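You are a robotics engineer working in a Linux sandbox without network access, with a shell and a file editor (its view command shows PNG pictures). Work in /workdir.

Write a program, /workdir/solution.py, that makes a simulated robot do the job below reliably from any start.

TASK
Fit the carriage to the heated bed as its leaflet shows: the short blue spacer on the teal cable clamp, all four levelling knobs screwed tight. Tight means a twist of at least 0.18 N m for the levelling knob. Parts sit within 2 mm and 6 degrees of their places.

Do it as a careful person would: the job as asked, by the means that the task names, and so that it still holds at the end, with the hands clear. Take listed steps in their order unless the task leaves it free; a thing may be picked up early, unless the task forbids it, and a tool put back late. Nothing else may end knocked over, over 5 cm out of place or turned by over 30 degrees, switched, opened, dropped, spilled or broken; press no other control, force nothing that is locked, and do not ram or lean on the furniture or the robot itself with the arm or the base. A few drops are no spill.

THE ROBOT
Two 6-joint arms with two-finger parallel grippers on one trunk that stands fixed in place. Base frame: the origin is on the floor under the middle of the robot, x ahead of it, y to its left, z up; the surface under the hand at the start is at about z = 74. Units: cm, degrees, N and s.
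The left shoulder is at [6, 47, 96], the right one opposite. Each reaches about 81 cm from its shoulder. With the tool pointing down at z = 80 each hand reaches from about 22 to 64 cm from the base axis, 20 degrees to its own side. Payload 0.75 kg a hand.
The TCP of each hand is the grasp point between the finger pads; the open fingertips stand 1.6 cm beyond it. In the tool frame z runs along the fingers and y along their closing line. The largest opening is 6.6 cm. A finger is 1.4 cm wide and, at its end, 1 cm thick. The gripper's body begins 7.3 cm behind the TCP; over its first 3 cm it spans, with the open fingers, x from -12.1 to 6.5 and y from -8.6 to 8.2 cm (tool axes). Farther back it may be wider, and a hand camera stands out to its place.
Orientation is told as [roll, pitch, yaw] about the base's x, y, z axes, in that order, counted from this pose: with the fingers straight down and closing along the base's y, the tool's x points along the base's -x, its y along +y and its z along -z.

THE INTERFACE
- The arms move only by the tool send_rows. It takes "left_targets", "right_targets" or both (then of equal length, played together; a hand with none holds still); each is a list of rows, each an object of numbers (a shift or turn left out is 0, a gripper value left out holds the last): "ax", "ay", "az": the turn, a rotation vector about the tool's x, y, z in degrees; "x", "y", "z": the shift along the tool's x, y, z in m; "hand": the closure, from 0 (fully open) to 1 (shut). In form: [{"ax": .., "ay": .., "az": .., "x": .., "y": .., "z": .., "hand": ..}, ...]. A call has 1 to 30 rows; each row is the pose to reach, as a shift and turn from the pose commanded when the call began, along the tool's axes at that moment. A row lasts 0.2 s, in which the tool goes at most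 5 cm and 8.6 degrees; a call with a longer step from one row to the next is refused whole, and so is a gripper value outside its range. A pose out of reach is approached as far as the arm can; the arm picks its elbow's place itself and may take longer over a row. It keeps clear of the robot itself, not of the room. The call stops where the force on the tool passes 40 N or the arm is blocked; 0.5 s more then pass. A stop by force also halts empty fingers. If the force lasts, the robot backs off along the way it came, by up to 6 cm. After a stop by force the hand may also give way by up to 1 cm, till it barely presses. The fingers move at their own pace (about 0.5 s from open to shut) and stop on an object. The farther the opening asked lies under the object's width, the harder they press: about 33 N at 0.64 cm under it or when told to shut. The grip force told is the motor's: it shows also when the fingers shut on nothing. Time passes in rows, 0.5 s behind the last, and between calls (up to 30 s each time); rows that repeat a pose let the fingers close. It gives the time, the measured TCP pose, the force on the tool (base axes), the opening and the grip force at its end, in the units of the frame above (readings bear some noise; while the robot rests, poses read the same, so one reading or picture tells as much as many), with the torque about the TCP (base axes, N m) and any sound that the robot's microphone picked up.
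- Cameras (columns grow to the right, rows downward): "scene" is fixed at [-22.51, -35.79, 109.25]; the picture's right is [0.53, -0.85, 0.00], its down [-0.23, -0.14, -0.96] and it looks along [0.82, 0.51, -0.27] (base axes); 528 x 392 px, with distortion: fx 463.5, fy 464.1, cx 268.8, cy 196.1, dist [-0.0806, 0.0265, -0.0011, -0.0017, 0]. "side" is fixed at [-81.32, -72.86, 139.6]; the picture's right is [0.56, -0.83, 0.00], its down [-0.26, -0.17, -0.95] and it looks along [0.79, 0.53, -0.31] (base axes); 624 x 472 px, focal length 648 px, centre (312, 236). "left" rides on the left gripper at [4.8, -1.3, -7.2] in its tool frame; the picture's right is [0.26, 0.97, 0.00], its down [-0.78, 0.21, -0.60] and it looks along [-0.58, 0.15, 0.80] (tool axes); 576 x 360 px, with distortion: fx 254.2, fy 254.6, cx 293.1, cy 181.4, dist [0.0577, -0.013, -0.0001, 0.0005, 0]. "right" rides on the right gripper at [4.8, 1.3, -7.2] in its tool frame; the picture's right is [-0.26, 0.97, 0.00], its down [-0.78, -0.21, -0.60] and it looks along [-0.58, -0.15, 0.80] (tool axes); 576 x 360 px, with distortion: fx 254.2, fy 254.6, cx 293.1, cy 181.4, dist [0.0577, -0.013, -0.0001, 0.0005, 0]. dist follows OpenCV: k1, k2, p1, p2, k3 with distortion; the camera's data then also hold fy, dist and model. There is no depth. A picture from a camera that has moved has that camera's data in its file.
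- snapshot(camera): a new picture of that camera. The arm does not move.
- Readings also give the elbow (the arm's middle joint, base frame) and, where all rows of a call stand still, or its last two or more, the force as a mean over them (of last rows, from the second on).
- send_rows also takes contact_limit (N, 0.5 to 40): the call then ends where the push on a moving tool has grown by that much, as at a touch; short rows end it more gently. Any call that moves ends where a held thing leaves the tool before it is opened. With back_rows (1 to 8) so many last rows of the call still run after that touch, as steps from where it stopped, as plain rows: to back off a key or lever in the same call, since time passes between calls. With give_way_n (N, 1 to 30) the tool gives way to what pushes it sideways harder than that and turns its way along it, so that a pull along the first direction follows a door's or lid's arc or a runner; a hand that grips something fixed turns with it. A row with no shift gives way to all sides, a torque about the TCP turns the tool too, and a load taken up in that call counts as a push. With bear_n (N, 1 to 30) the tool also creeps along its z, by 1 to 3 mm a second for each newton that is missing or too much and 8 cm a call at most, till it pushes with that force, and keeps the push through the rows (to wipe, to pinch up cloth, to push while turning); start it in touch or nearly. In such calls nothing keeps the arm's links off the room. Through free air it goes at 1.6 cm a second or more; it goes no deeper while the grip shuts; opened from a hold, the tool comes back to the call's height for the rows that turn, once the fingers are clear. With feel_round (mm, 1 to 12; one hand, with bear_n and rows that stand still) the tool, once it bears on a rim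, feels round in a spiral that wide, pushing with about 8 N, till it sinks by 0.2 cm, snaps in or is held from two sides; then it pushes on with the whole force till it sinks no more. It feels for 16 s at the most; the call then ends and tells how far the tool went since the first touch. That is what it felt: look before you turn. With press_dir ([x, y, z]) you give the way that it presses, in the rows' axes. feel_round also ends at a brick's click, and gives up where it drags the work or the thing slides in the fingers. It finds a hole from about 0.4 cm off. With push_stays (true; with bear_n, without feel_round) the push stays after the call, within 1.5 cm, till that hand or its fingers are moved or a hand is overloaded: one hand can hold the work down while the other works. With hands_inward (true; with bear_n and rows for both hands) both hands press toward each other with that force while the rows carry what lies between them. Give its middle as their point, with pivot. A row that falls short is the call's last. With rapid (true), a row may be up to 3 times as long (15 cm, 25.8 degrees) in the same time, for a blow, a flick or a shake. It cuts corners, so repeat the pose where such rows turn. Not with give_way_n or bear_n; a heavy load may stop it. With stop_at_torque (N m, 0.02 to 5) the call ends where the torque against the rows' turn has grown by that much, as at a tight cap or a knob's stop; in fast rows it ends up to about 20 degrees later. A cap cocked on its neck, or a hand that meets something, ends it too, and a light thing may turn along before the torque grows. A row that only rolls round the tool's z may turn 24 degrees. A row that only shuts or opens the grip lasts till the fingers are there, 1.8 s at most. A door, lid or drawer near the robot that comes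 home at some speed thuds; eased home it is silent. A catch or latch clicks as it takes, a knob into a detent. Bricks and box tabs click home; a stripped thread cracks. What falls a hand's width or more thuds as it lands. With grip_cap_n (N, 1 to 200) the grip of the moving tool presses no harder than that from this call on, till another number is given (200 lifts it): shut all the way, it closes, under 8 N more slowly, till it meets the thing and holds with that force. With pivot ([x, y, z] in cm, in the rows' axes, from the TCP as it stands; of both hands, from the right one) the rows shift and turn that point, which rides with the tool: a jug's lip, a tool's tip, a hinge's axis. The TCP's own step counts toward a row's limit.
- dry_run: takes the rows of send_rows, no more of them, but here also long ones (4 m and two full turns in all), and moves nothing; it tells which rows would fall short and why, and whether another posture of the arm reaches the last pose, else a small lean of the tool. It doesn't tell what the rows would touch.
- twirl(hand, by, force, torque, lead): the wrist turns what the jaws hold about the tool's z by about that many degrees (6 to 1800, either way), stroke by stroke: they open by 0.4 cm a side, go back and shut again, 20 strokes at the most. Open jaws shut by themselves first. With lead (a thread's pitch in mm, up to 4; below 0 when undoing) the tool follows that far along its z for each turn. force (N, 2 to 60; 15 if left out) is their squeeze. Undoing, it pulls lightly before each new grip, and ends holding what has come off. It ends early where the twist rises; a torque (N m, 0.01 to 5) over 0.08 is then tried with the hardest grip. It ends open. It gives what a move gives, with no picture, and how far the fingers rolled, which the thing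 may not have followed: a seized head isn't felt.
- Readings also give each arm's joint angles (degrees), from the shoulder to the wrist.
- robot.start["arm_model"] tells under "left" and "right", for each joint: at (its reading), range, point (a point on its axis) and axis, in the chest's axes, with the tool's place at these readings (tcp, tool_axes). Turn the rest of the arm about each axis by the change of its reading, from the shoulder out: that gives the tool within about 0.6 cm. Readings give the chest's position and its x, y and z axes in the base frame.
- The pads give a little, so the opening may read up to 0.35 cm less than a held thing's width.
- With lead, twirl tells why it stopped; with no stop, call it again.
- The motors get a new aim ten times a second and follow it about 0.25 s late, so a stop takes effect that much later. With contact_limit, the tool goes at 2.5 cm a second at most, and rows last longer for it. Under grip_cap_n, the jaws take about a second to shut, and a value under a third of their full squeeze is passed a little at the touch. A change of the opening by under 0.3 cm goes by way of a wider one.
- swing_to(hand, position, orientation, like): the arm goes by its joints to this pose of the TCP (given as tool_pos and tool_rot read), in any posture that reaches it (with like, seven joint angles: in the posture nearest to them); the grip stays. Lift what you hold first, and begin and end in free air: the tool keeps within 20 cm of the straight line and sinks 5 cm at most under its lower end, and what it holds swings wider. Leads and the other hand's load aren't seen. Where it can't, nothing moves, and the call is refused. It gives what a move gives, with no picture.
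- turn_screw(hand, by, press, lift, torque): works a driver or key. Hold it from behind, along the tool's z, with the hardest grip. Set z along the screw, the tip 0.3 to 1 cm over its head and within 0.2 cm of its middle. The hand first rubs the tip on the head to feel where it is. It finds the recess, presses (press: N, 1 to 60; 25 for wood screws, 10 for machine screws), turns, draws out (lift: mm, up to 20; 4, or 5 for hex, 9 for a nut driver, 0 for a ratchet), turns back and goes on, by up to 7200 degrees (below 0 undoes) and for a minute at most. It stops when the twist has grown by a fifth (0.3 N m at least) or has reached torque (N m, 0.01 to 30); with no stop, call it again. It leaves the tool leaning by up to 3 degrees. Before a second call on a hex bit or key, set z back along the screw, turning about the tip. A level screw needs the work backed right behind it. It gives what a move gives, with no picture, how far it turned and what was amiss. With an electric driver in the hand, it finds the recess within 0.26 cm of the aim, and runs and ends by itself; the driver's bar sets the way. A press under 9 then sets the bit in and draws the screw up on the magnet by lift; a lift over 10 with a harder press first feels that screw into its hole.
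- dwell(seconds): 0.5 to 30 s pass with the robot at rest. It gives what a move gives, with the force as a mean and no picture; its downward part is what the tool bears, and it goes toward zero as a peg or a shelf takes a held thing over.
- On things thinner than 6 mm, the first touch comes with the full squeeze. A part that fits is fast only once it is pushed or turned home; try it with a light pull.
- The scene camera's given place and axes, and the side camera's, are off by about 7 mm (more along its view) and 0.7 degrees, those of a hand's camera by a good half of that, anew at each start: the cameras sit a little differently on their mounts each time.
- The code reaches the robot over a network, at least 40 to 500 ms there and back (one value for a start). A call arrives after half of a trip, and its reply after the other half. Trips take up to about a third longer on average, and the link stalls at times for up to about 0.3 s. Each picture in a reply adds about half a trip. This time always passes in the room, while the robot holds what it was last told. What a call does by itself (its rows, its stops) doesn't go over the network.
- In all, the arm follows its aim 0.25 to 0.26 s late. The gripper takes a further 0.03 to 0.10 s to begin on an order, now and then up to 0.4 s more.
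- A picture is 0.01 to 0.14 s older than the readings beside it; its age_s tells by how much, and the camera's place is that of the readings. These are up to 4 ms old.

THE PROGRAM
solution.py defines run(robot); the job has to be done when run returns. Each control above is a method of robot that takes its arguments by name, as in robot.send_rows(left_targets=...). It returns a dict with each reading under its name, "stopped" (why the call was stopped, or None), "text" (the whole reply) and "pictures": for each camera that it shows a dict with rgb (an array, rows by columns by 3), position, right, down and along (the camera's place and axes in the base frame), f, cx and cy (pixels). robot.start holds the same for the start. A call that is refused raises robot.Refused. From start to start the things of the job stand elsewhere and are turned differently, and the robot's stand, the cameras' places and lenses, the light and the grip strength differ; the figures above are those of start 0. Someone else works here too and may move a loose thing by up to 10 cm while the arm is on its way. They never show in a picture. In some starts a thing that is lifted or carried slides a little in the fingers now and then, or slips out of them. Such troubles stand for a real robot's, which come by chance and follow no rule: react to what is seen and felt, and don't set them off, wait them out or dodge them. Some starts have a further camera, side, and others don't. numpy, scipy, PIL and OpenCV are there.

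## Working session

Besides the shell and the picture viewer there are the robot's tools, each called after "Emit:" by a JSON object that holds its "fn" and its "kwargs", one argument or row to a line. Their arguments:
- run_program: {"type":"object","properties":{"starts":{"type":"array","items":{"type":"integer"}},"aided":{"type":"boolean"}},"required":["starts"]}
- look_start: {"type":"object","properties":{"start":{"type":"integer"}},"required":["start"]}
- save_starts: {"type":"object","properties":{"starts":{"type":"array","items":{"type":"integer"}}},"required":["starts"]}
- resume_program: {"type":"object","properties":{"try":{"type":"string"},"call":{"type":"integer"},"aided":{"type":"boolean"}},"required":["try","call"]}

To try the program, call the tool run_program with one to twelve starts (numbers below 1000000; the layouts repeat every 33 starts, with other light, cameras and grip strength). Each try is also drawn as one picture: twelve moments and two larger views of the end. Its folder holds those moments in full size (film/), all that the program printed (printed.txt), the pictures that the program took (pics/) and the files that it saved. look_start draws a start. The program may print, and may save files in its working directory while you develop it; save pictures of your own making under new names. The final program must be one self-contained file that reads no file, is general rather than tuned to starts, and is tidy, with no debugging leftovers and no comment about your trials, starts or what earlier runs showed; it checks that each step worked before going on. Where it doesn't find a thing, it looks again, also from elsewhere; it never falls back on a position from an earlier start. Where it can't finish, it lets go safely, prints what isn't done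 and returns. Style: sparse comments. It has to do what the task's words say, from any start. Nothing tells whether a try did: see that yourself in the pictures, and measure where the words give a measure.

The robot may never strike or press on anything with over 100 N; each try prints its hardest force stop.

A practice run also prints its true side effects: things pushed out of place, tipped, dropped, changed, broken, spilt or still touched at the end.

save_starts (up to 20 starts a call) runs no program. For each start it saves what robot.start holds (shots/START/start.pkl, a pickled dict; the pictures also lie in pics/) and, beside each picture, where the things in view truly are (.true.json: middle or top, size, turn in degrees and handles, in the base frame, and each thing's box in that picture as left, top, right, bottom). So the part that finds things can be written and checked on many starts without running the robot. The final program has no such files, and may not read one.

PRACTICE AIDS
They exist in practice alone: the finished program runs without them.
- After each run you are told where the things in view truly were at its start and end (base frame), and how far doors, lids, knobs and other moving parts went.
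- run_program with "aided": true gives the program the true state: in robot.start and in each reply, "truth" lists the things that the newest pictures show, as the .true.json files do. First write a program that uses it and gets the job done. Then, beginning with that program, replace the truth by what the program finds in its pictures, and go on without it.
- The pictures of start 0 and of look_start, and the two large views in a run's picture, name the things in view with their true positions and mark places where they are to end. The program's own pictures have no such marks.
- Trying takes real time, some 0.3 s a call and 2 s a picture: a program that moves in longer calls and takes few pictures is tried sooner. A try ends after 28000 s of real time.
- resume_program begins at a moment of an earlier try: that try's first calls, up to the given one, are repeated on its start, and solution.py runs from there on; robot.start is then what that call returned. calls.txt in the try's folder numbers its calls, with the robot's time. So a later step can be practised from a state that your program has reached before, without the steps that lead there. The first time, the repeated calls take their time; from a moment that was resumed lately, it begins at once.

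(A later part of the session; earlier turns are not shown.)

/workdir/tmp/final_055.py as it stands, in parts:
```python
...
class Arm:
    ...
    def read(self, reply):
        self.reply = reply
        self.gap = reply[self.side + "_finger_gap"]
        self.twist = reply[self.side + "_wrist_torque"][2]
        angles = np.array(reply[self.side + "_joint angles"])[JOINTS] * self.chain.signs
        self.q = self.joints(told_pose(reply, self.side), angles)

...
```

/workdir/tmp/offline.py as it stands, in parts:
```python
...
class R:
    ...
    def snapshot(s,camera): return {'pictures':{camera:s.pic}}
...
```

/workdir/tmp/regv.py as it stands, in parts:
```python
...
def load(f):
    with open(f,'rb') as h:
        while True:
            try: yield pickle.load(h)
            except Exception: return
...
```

View /workdir/runs/058_start6104/film/05_408s.png

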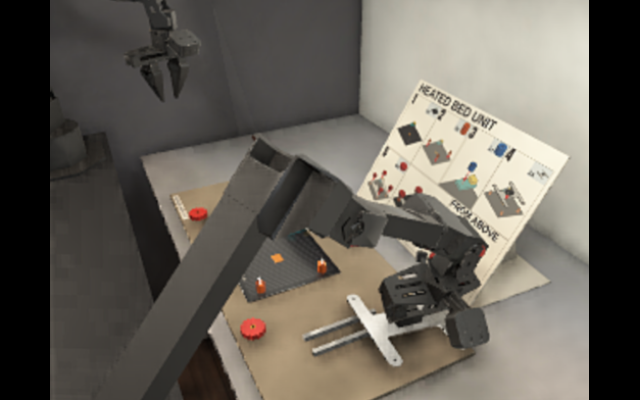

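```bash
cd /workdir; python3 - <<'E'
import pickle,numpy as np
for run in ('059_start6104','059_start6137'):
    f=open(f'runs/{run}/log.pkl','rb'); i=0; last=None; print(run)
    while True:
        try: n,kw,r=pickle.load(f)
        except EOFError: break
        T={t['name']:t for t in r.get('truth') or []}
        b=[t for k,t in T.items() if 'board' in k]; c=[t for k,t in T.items() if 'carriage' in k]
        if 't' in r and (166<=i<=(182 if run[-1]=='4' else 176) or (b and last is not None and b[0]['centre']!=last)):
            print(i,n,round(r['t']),r['right_tool_pos'],r['right_tool_rot'],r['right_contact_force'],r['right_finger_gap'],'elb',r['right_joint angles'][3],b and b[0]['centre'][:2],c and (c[0]['centre'],c[0]['yaw'],c[0]['tilt']),(r.get('stopped') or '')[:20])
        if b and 't' in r: last=b[0]['centre']
        i+=1
E
cat src/f_room.py | head -75
```

```text
059_start6104
166 send_rows 383 [53.64, -25.76, 81.79] [-9.3, 19.6, -98.4] [0.8, 0.0, 3.2] 6.2 elb 72.9 [44.0, 0.5] ([53.7, -24.6, 76.6], -95.0, 6) 
167 send_rows 387 [53.6, -25.75, 79.64] [-9.4, 19.7, -98.6] [0.6, 1.1, 3.1] 6.2 elb 73.5 [44.0, 0.5] ([53.7, -24.6, 76.6], -95.0, 6) 
169 send_rows 392 [53.94, -25.61, 78.03] [-8.9, 19.8, -98.5] [3.2, 1.2, 3.1] 6.2 elb 72.9 [44.0, 0.5] ([53.7, -24.6, 76.6], -95.0, 6) 
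170 send_rows 394 [53.9, -25.63, 77.92] [-9.1, 20.0, -98.9] [-2.6, -1.1, 6.5] 4.34 elb 73.1 [44.0, 0.5] ([53.7, -24.6, 76.6], -95.0, 6) 
171 send_rows 396 [53.61, -25.63, 81.13] [-10.2, 19.7, -99.4] [-0.4, -0.6, -7.6] 4.37 elb 72.6 [44.3, 0.5] ([53.4, -24.7, 79.9], -94.0, 7) 
173 send_rows 401 [41.4, -1.03, 81.83] [-3.5, 18.6, -94.0] [-8.7, -10.0, 0.9] 4.37 elb 66.1 [44.3, 0.5] ([41.1, 0.3, 80.8], -90.0, 1) 
174 send_rows 404 [41.79, -0.91, 81.17] [-3.1, 18.8, -93.8] [0.5, 0.8, 1.8] 4.37 elb 65.4 [44.3, 0.5] ([41.5, 0.4, 80.2], -90.0, 0) 
176 send_rows 409 [41.77, -0.96, 80.43] [-2.7, 18.9, -93.5] [-0.1, -0.5, 1.3] 4.37 elb 66.2 [44.3, 0.5] ([41.5, 0.4, 79.5], -90.0, 0) 
178 send_rows 413 [41.68, -0.81, 80.52] [-2.6, 19.1, -92.9] [0.0, -0.5, 1.0] 4.37 elb 66.0 [44.3, 0.5] ([41.4, 0.5, 79.5], -90.0, 0) 
180 send_rows 417 [41.8, -0.71, 80.22] [-2.4, 19.8, -92.6] [-1.2, -4.5, 14.1] 4.37 elb 66.2 [44.3, 0.5] ([41.5, 0.6, 79.2], -90.0, 0) 
182 send_rows 431 [41.97, -0.82, 80.07] [-1.8, 21.1, -92.8] [-6.6, -6.0, -0.9] 4.37 elb 68.1 [44.3, 0.5] ([41.7, 0.5, 79.1], -90.0, 1) stopped in row 3 (ri
059_start6137
167 send_rows 341 [53.47, -25.73, 81.63] [-9.5, 19.4, -98.7] [2.3, 0.2, 3.1] 6.21 elb 73.3 [44.0, 0.5] ([53.7, -24.6, 76.6], -95.0, 6) 
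168 send_rows 344 [53.54, -25.81, 79.45] [-9.5, 19.5, -99.2] [1.1, 0.5, 3.4] 6.21 elb 73.9 [44.0, 0.5] ([53.7, -24.6, 76.6], -95.0, 6) 
170 send_rows 349 [53.79, -25.56, 77.88] [-9.5, 19.9, -98.7] [-9.7, -1.7, 4.4] 6.21 elb 72.8 [44.0, 0.5] ([53.7, -24.6, 76.6], -95.0, 6) 
171 send_rows 350 [53.45, -25.45, 77.91] [-9.8, 19.6, -97.6] [-0.2, -1.1, 8.5] 4.37 elb 72.9 [44.3, 0.5] ([53.2, -24.6, 76.7], -92.0, 6) stopped in row 1 (ri
172 swing_to 351 [53.61, -25.47, 77.95] [-9.3, 19.9, -97.6] [8.7, 2.9, 6.3] 4.49 elb 73.0 [44.3, 0.5] ([53.4, -24.7, 76.6], -91.0, 6) 
173 send_rows 352 [53.59, -25.48, 77.98] [-9.5, 19.6, -97.7] [-7.8, -2.6, -1.9] 4.48 elb 72.8 [44.3, 0.5] ([53.3, -24.8, 76.6], -91.0, 6) 
174 send_rows 354 [53.6, -25.43, 78.05] [-9.6, 19.7, -97.6] [-4.9, -0.5, 0.4] 6.09 elb 72.6 [44.3, 0.5] ([53.3, -24.8, 76.6], -91.0, 6) 
175 send_rows 356 [53.48, -25.48, 81.02] [-10.5, 19.1, -98.0] [-0.7, -1.1, -5.2] 6.09 elb 71.5 [44.3, 0.5] ([53.3, -24.8, 76.6], -91.0, 6) 
176 send_rows 360 [42.33, -14.08, 85.91] [6.2, 5.7, -3.2] [1.5, 0.5, -6.0] 6.59 elb 80.2 [44.3, 0.5] ([53.3, -24.8, 76.6], -91.0, 6) 


# ---------------------------------------------------------------- room to move

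def gripper_points(gap):
    """Points on the fingers, the rail, the camera and the bracket opposite it."""
    points = []
    for z in (TIP, 0.7, -0.4, -2.0, -3.9):
        up = (TIP - z) / 5.5
        xs, ys = np.linspace(-0.31 - 1.4 * up, 1.09 + 0.9 * up, 3), gap / 2 + np.linspace(0, 1 + 1.5 * up, 3)
        points.append(grid(xs, np.r_[ys, -ys], [z]))
    return np.concatenate(points + [grid((-2.8, 0, 2.8), np.linspace(-8.8, 8.8, 11), [-7.0]),
                                    grid((4.5, 6.7), np.linspace(-2.8, 2.8, 5), [-6.8]),
                                    grid((-12.4, -10.5), (-2.6, -0.9, 0.9, 2.6), (-9.0, -13.0))])


def clearance(poses, points, blocks):
    """The least distance of the points from the blocks, at each pose; height counts threefold."""
    world = np.float32(points @ poses[:, :3, :3].transpose(0, 2, 1) + poses[:, None, :3, 3])
    least = np.full(len(poses), 9.0)
    for frame, half, rounding in blocks:
        x, y, z = np.moveaxis(world @ np.float32(frame[:3, :3].T) + np.float32(frame[:3, 3]), -1, 0)
        x, y = np.abs(x) - half[0], np.abs(y) - half[1]
        aside = np.where((x > 0) & (y > 0), np.hypot(x, y), np.maximum(x, y)) - rounding
        least = np.minimum(least, np.maximum(aside, 3 * z).min(1))
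    return least


def furniture(home, depth):
    """The robot's stand, and what surrounds the bed's first place; the leaflet stands behind `depth`."""
    leaflet = home @ pose((max(21.5, depth + 3.5), 0, -1.3), turn((0, 1, 0), -60))
    return [block(home, (-17, 60), (-80, 80), -1.3), block(home, (-13.5, 18.5), (-35, 35), -0.5),
            block(home, (-4, 9), (-24.7, -20.5), 0.5), block(leaflet, (0, 31), (-22, 22), 0),
            block(np.eye(4), (-20, 19), (-70, 70), 87.5)]


def bed_blocks(bed):
    return [block(bed, (-9, 9), (-9, 9), 0), block(bed, (4.8, 9.8), (6, 8.4), CLAMP_TOP),
            block(bed, (8.2, 9.8), (6.3, 8.1), 1.45)] + [
                block(bed @ pose(screw), (0, 0), (0, 0), SCREW_TOP, 0.6) for screw in SCREWS]


def slant(poses):
    return np.arccos(np.clip(-poses[..., 2, 2], -1, 1)) / DEG


def wrist_roll(arm, poses):
    outward = poses[:, :3, 3] - 20 * poses[:, :3, 2] - arm.chain.shoulder
    return wrap(heading(poses[:, :3, 1].T) - 90 - heading(outward.T))


def strain(arm, poses, reach):
    """What speaks against each pose: a stretched arm, a slanted tool, a wrist near its stop."""
    stretch, roll = arm.chain.stretch(poses), np.abs(wrist_roll(arm, poses))
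    cost = 6 * ramp(stretch, reach - 4, reach) ** 2 + (slant(poses) / 20) ** 2 + 3 * ramp(roll, 130, 165)
    return np.where((stretch > reach) | (roll > 165), np.inf, cost)


def squeeze(room):
    return np.where(room < 0.1, np.inf, 12 * ramp(room, 0.75, 0.1) ** 2)


def cheapest(arm, poses, costs):
    """Index of the cheapest pose that the arm can come down on with room to correct, or None."""
    for k in np.argsort(costs)[:np.isfinite(costs).sum()]:
        if all(arm.chain.posture(shifted(poses[k], h * UP), margin=4) is not None for h in (0, 6)):
            return k
    return None


def grasps(thing):
    """Tool poses on a thing, and the lean that each has to it."""
    poses, leans = [], []
    for lean in thing.kind.LEANS:
        for spin in thing.kind.SPINS:
```

```bash
cd /workdir; cat > solution.py <<'E'
def show(tag,r):
    T={t['name']:t for t in r.get('truth') or []}
    b=[t for k,t in T.items() if 'board' in k]; c=[t for k,t in T.items() if 'carriage' in k]
    print(tag,r['right_tool_pos'],r['right_contact_force'],r['right_finger_gap'],r['right_gripper_force'],b and b[0]['centre'][:2],c and (c[0]['centre'],c[0]['yaw'],c[0]['tilt']),(r.get('stopped') or '')[:60])
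def run(robot):
    show('start',robot.start)
    robot.snapshot(camera='right')
    for gap in (5.7,5.3,4.95,4.6,4.25,3.9,0):
        r=robot.send_rows(right_targets=[{'hand':1-gap/6.6}]*3); show(gap,r)
        if gap in (5.3,4.6,0): robot.snapshot(camera='right')
    for k in range(4):
        r=robot.send_rows(right_targets=[{'z':-0.004},{'z':-0.008},{'z':-0.008}]); show('up',r)
    robot.snapshot(camera='right')
E
```

```text
(no output)
```

Emit:
{"fn": "resume_program", "kwargs": {
  "try": "059_start6137",
  "call": 170,
  "aided": true
}}

```text
start 6137: the program ran to its end; ended at 365 s after 16 calls; force stops 1, the hardest at 40 N; side effects: hb carriage is still touched; picture: runs/060_start6137/film.png
truly, at the start (base frame, cm): tall spacer middle [56.9, 4.9, 75.7], turned -170.0 degrees; tall spacer middle [35.4, 27.7, 75.7], turned 177.0 degrees; tall spacer middle [42.7, 32.5, 75.7], turned -120.0 degrees; short spacer middle [51.3, 30.0, 75.4], turned -166.0 degrees; bed carriage middle [53.7, -24.6, 76.6], turned -95.0 degrees; levelling knob middle [31.0, -15.3, 75.5], turned -12.0 degrees; levelling knob middle [54.4, 18.3, 75.5], turned -114.0 degrees; levelling knob middle [57.2, -1.2, 75.5], turned -105.0 degrees; levelling knob middle [31.7, 22.1, 75.5], turned 159.0 degrees; heated bed middle [41.9, 0.5, 76.5], turned -90.0 degrees; heated bed kit board middle [44.0, 0.5, 74.9], turned -90.0 degrees
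truly, at the end (base frame, cm): tall spacer middle [47.7, -6.6, 76.2], turned -175.0 degrees; tall spacer middle [35.7, 7.7, 76.2], turned 7.0 degrees; tall spacer middle [35.8, -6.7, 76.2], turned 101.0 degrees; short spacer middle [47.8, 7.7, 76.5], turned -64.0 degrees; bed carriage middle [53.2, -25.2, 76.8], turned -93.0 degrees; levelling knob middle [31.3, -15.4, 75.5], turned -11.0 degrees; levelling knob middle [54.6, 18.4, 75.5], turned -114.0 degrees; levelling knob middle [57.5, -1.1, 75.5], turned -105.0 degrees; levelling knob middle [31.9, 22.0, 75.5], turned 160.0 degrees; heated bed kit board middle [44.3, 0.5, 74.9], turned -90.0 degrees; heated bed middle [42.1, 0.5, 76.5], turned -90.0 degrees; heated bed leaflet middle [75.5, -6.2, 87.3], turned -93.0 degrees
start [53.75, -25.46, 77.92] [-4.8, -2.3, 3.8] 6.18 0.0 [44.0, 0.5] ([53.7, -24.6, 76.6], -95.0, 6) 
5.7 [53.82, -25.46, 77.88] [-3.2, -2.2, 5.9] 5.69 0.0 [44.0, 0.5] ([53.7, -24.6, 76.6], -95.0, 6) 
5.3 [53.84, -25.47, 77.88] [-0.9, -0.8, 5.6] 5.29 0.3 [44.0, 0.5] ([53.7, -24.6, 76.6], -95.0, 6) 
4.95 [53.94, -25.49, 77.85] [3.1, -0.4, 5.3] 4.97 0.1 [44.0, 0.5] ([53.7, -24.6, 76.6], -95.0, 6) 
4.6 [53.98, -25.5, 77.84] [5.0, -0.9, 6.0] 4.58 0.0 [44.0, 0.5] ([53.7, -24.6, 76.6], -95.0, 6) 
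4.25 [53.98, -25.5, 77.85] [-2.0, -1.2, 4.4] 4.38 9.3 [44.0, 0.5] ([53.7, -24.6, 76.6], -95.0, 6) 
3.9 [53.98, -25.5, 77.86] [2.8, -0.8, 5.8] 4.36 24.5 [44.0, 0.5] ([53.7, -24.6, 76.6], -95.0, 6) 
0 [53.98, -25.5, 77.85] [-3.1, -2.1, 5.6] 4.36 30.8 [44.0, 0.5] ([53.7, -24.6, 76.6], -95.0, 6) 
up [53.97, -25.5, 77.86] [5.4, 2.4, -0.3] 4.36 30.2 [44.0, 0.5] ([53.7, -24.6, 76.6], -95.0, 6) 
up [53.49, -25.55, 77.97] [-5.9, -2.6, 4.6] 4.36 30.8 [44.3, 0.5] ([53.2, -24.7, 76.7], -93.0, 7) stopped in row 3 (right hand): the force on the tool passed 
up [53.46, -25.61, 78.03] [-5.0, 0.5, -2.5] 4.36 30.6 [44.3, 0.5] ([53.2, -24.8, 76.7], -93.0, 7) 
up [53.44, -25.95, 78.12] [-1.8, 0.7, -4.4] 4.36 30.5 [44.3, 0.5] ([53.2, -25.1, 76.8], -93.0, 7)
```

```bash
cd /workdir; cp tmp/final_055.py solution.py; ls runs/060*/pics | grep png
```

```text
207_right.png
210_right.png
213_right.png
217_right.png
222_right.png
```

```bash
cd /workdir; python3 - <<'E'
import cv2,numpy as np,glob
a=[cv2.imread(f) for f in ['runs/058_start6104/pics/207_right.png','runs/058_start6104/pics/213_right.png','runs/060_start6137/pics/217_right.png','runs/060_start6137/pics/222_right.png']]
cv2.imwrite('tmp/m1.png',np.vstack([np.hstack(a[:2]),np.hstack(a[2:])]))
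E
```

```text
(no output)
```

View /workdir/tmp/m1.png

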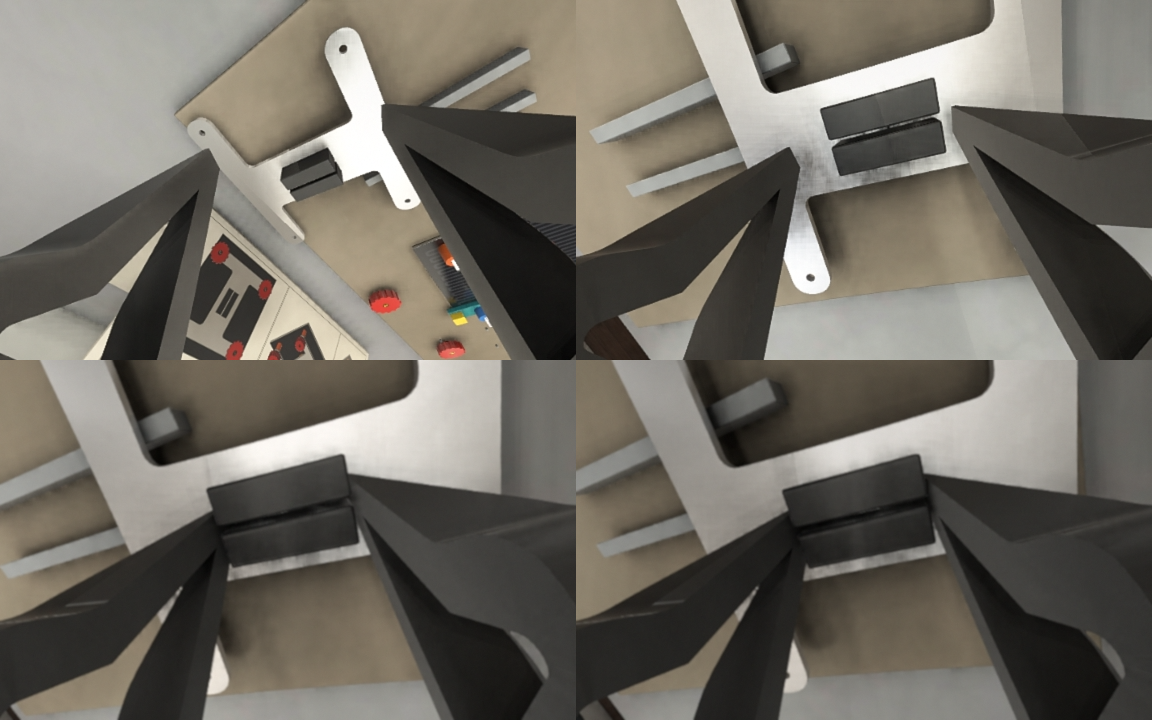

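```bash
cd /workdir; cmp solution.py tmp/final_055.py && cmp solution.py runs/058_start6104/solution.py && echo identical; python3 -c "import ast;ast.parse(open('solution.py').read())"; grep -n "^import\|^from" solution.py; grep -n -i "open(\|imread\|imwrite\|pickle\|truth\|np\.load\|#D\|start [0-9]\|trial\|earlier run\|debug" solution.py; grep -n "  # " solution.py | cut -c1-150; grep -c "print(" solution.py; cat runs/05[578]_*/printed.txt | sed 's/: stopped in row.*hand)//; s/;.*//' | cut -c1-100 | sort | uniq -c; grep -l "Trying again" runs/05[578]_*/printed.txt | wc -l
```

```text
identical
7:import copy
9:import cv2
10:import numpy as np
11:from scipy.spatial.transform import Rotation
453:    PLAY = spread([0.25, 0.04, 0.25], [1, 5, 1])  # between the pads
686:        self.range = 99  # how far off the picture was that gave the pose
810:        self.hand = inverse(nominal_mount(1 if side == "left" else -1))  # the tool, seen from its camera
815:        self.unsure = True  # the commanded pose is known only roughly
931:        except Trouble:  # the joints' friction can pass for a hard touch
1251:        self.loose, self.fitted = [], []  # in the base frame; in the bed's frame
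1252:        self.mirages = []  # places where a likely patch proved to be no part
1254:        self.mishaps = 0  # since the last step that worked
1255:        self.held = None  # in the working tool's frame
1256:        self.origin = None  # the held thing as it lay, and the tool's pose on it
1257:        self.pending = None  # a part that may have reached its seat
1342:        aside += (0, 0, 30, -30)[self.mishaps % 4]  # other light and other things in the way
1502:SPACER_PUSHES = ((0.8, 0.4), (1.6, 0.7))  # a spacer let go near its screw's tip can tilt and jam
1504:THREAD_RUN = 0.44  # how far a knob goes down from its first catch to its seat
1505:TURNING_GRIP = pose((0, 0, TIP), TOOL_DOWN)  # keeps the fingertips well above the carriage
1507:AMPLE_TWIST = 0.42  # as read, with the wrist's friction
1526:    # ---- planning
1604:    # ---- handling
1757:                origin, self.origin = self.origin, None  # a threaded knob is not to be put back
1799:    # ---- the leaflet's steps
1866:    # ---- shifting the bed
1942:    # ---- the whole
2019:    except Exception as trouble:  # whatever it was, the hands still have to let go
4
     33 The carriage is fitted and all four knobs are tight.
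      1 Trying again: the carriage is no longer there.
      1 Trying again: the levelling knob is no longer there.
      2 Trying again: the right arm was stopped: the force on the tool passed its limit at 40 N (the reading
      1 Trying again: the right arm was stopped: the held thing left the tool
      1 Trying again: the short spacer can't be brought to the bed.
      1 Trying again: the short spacer is no longer there.
     12 Trying again: the tall spacer is no longer there.
      1 Trying again: what looked like a carriage isn't one.
14
```

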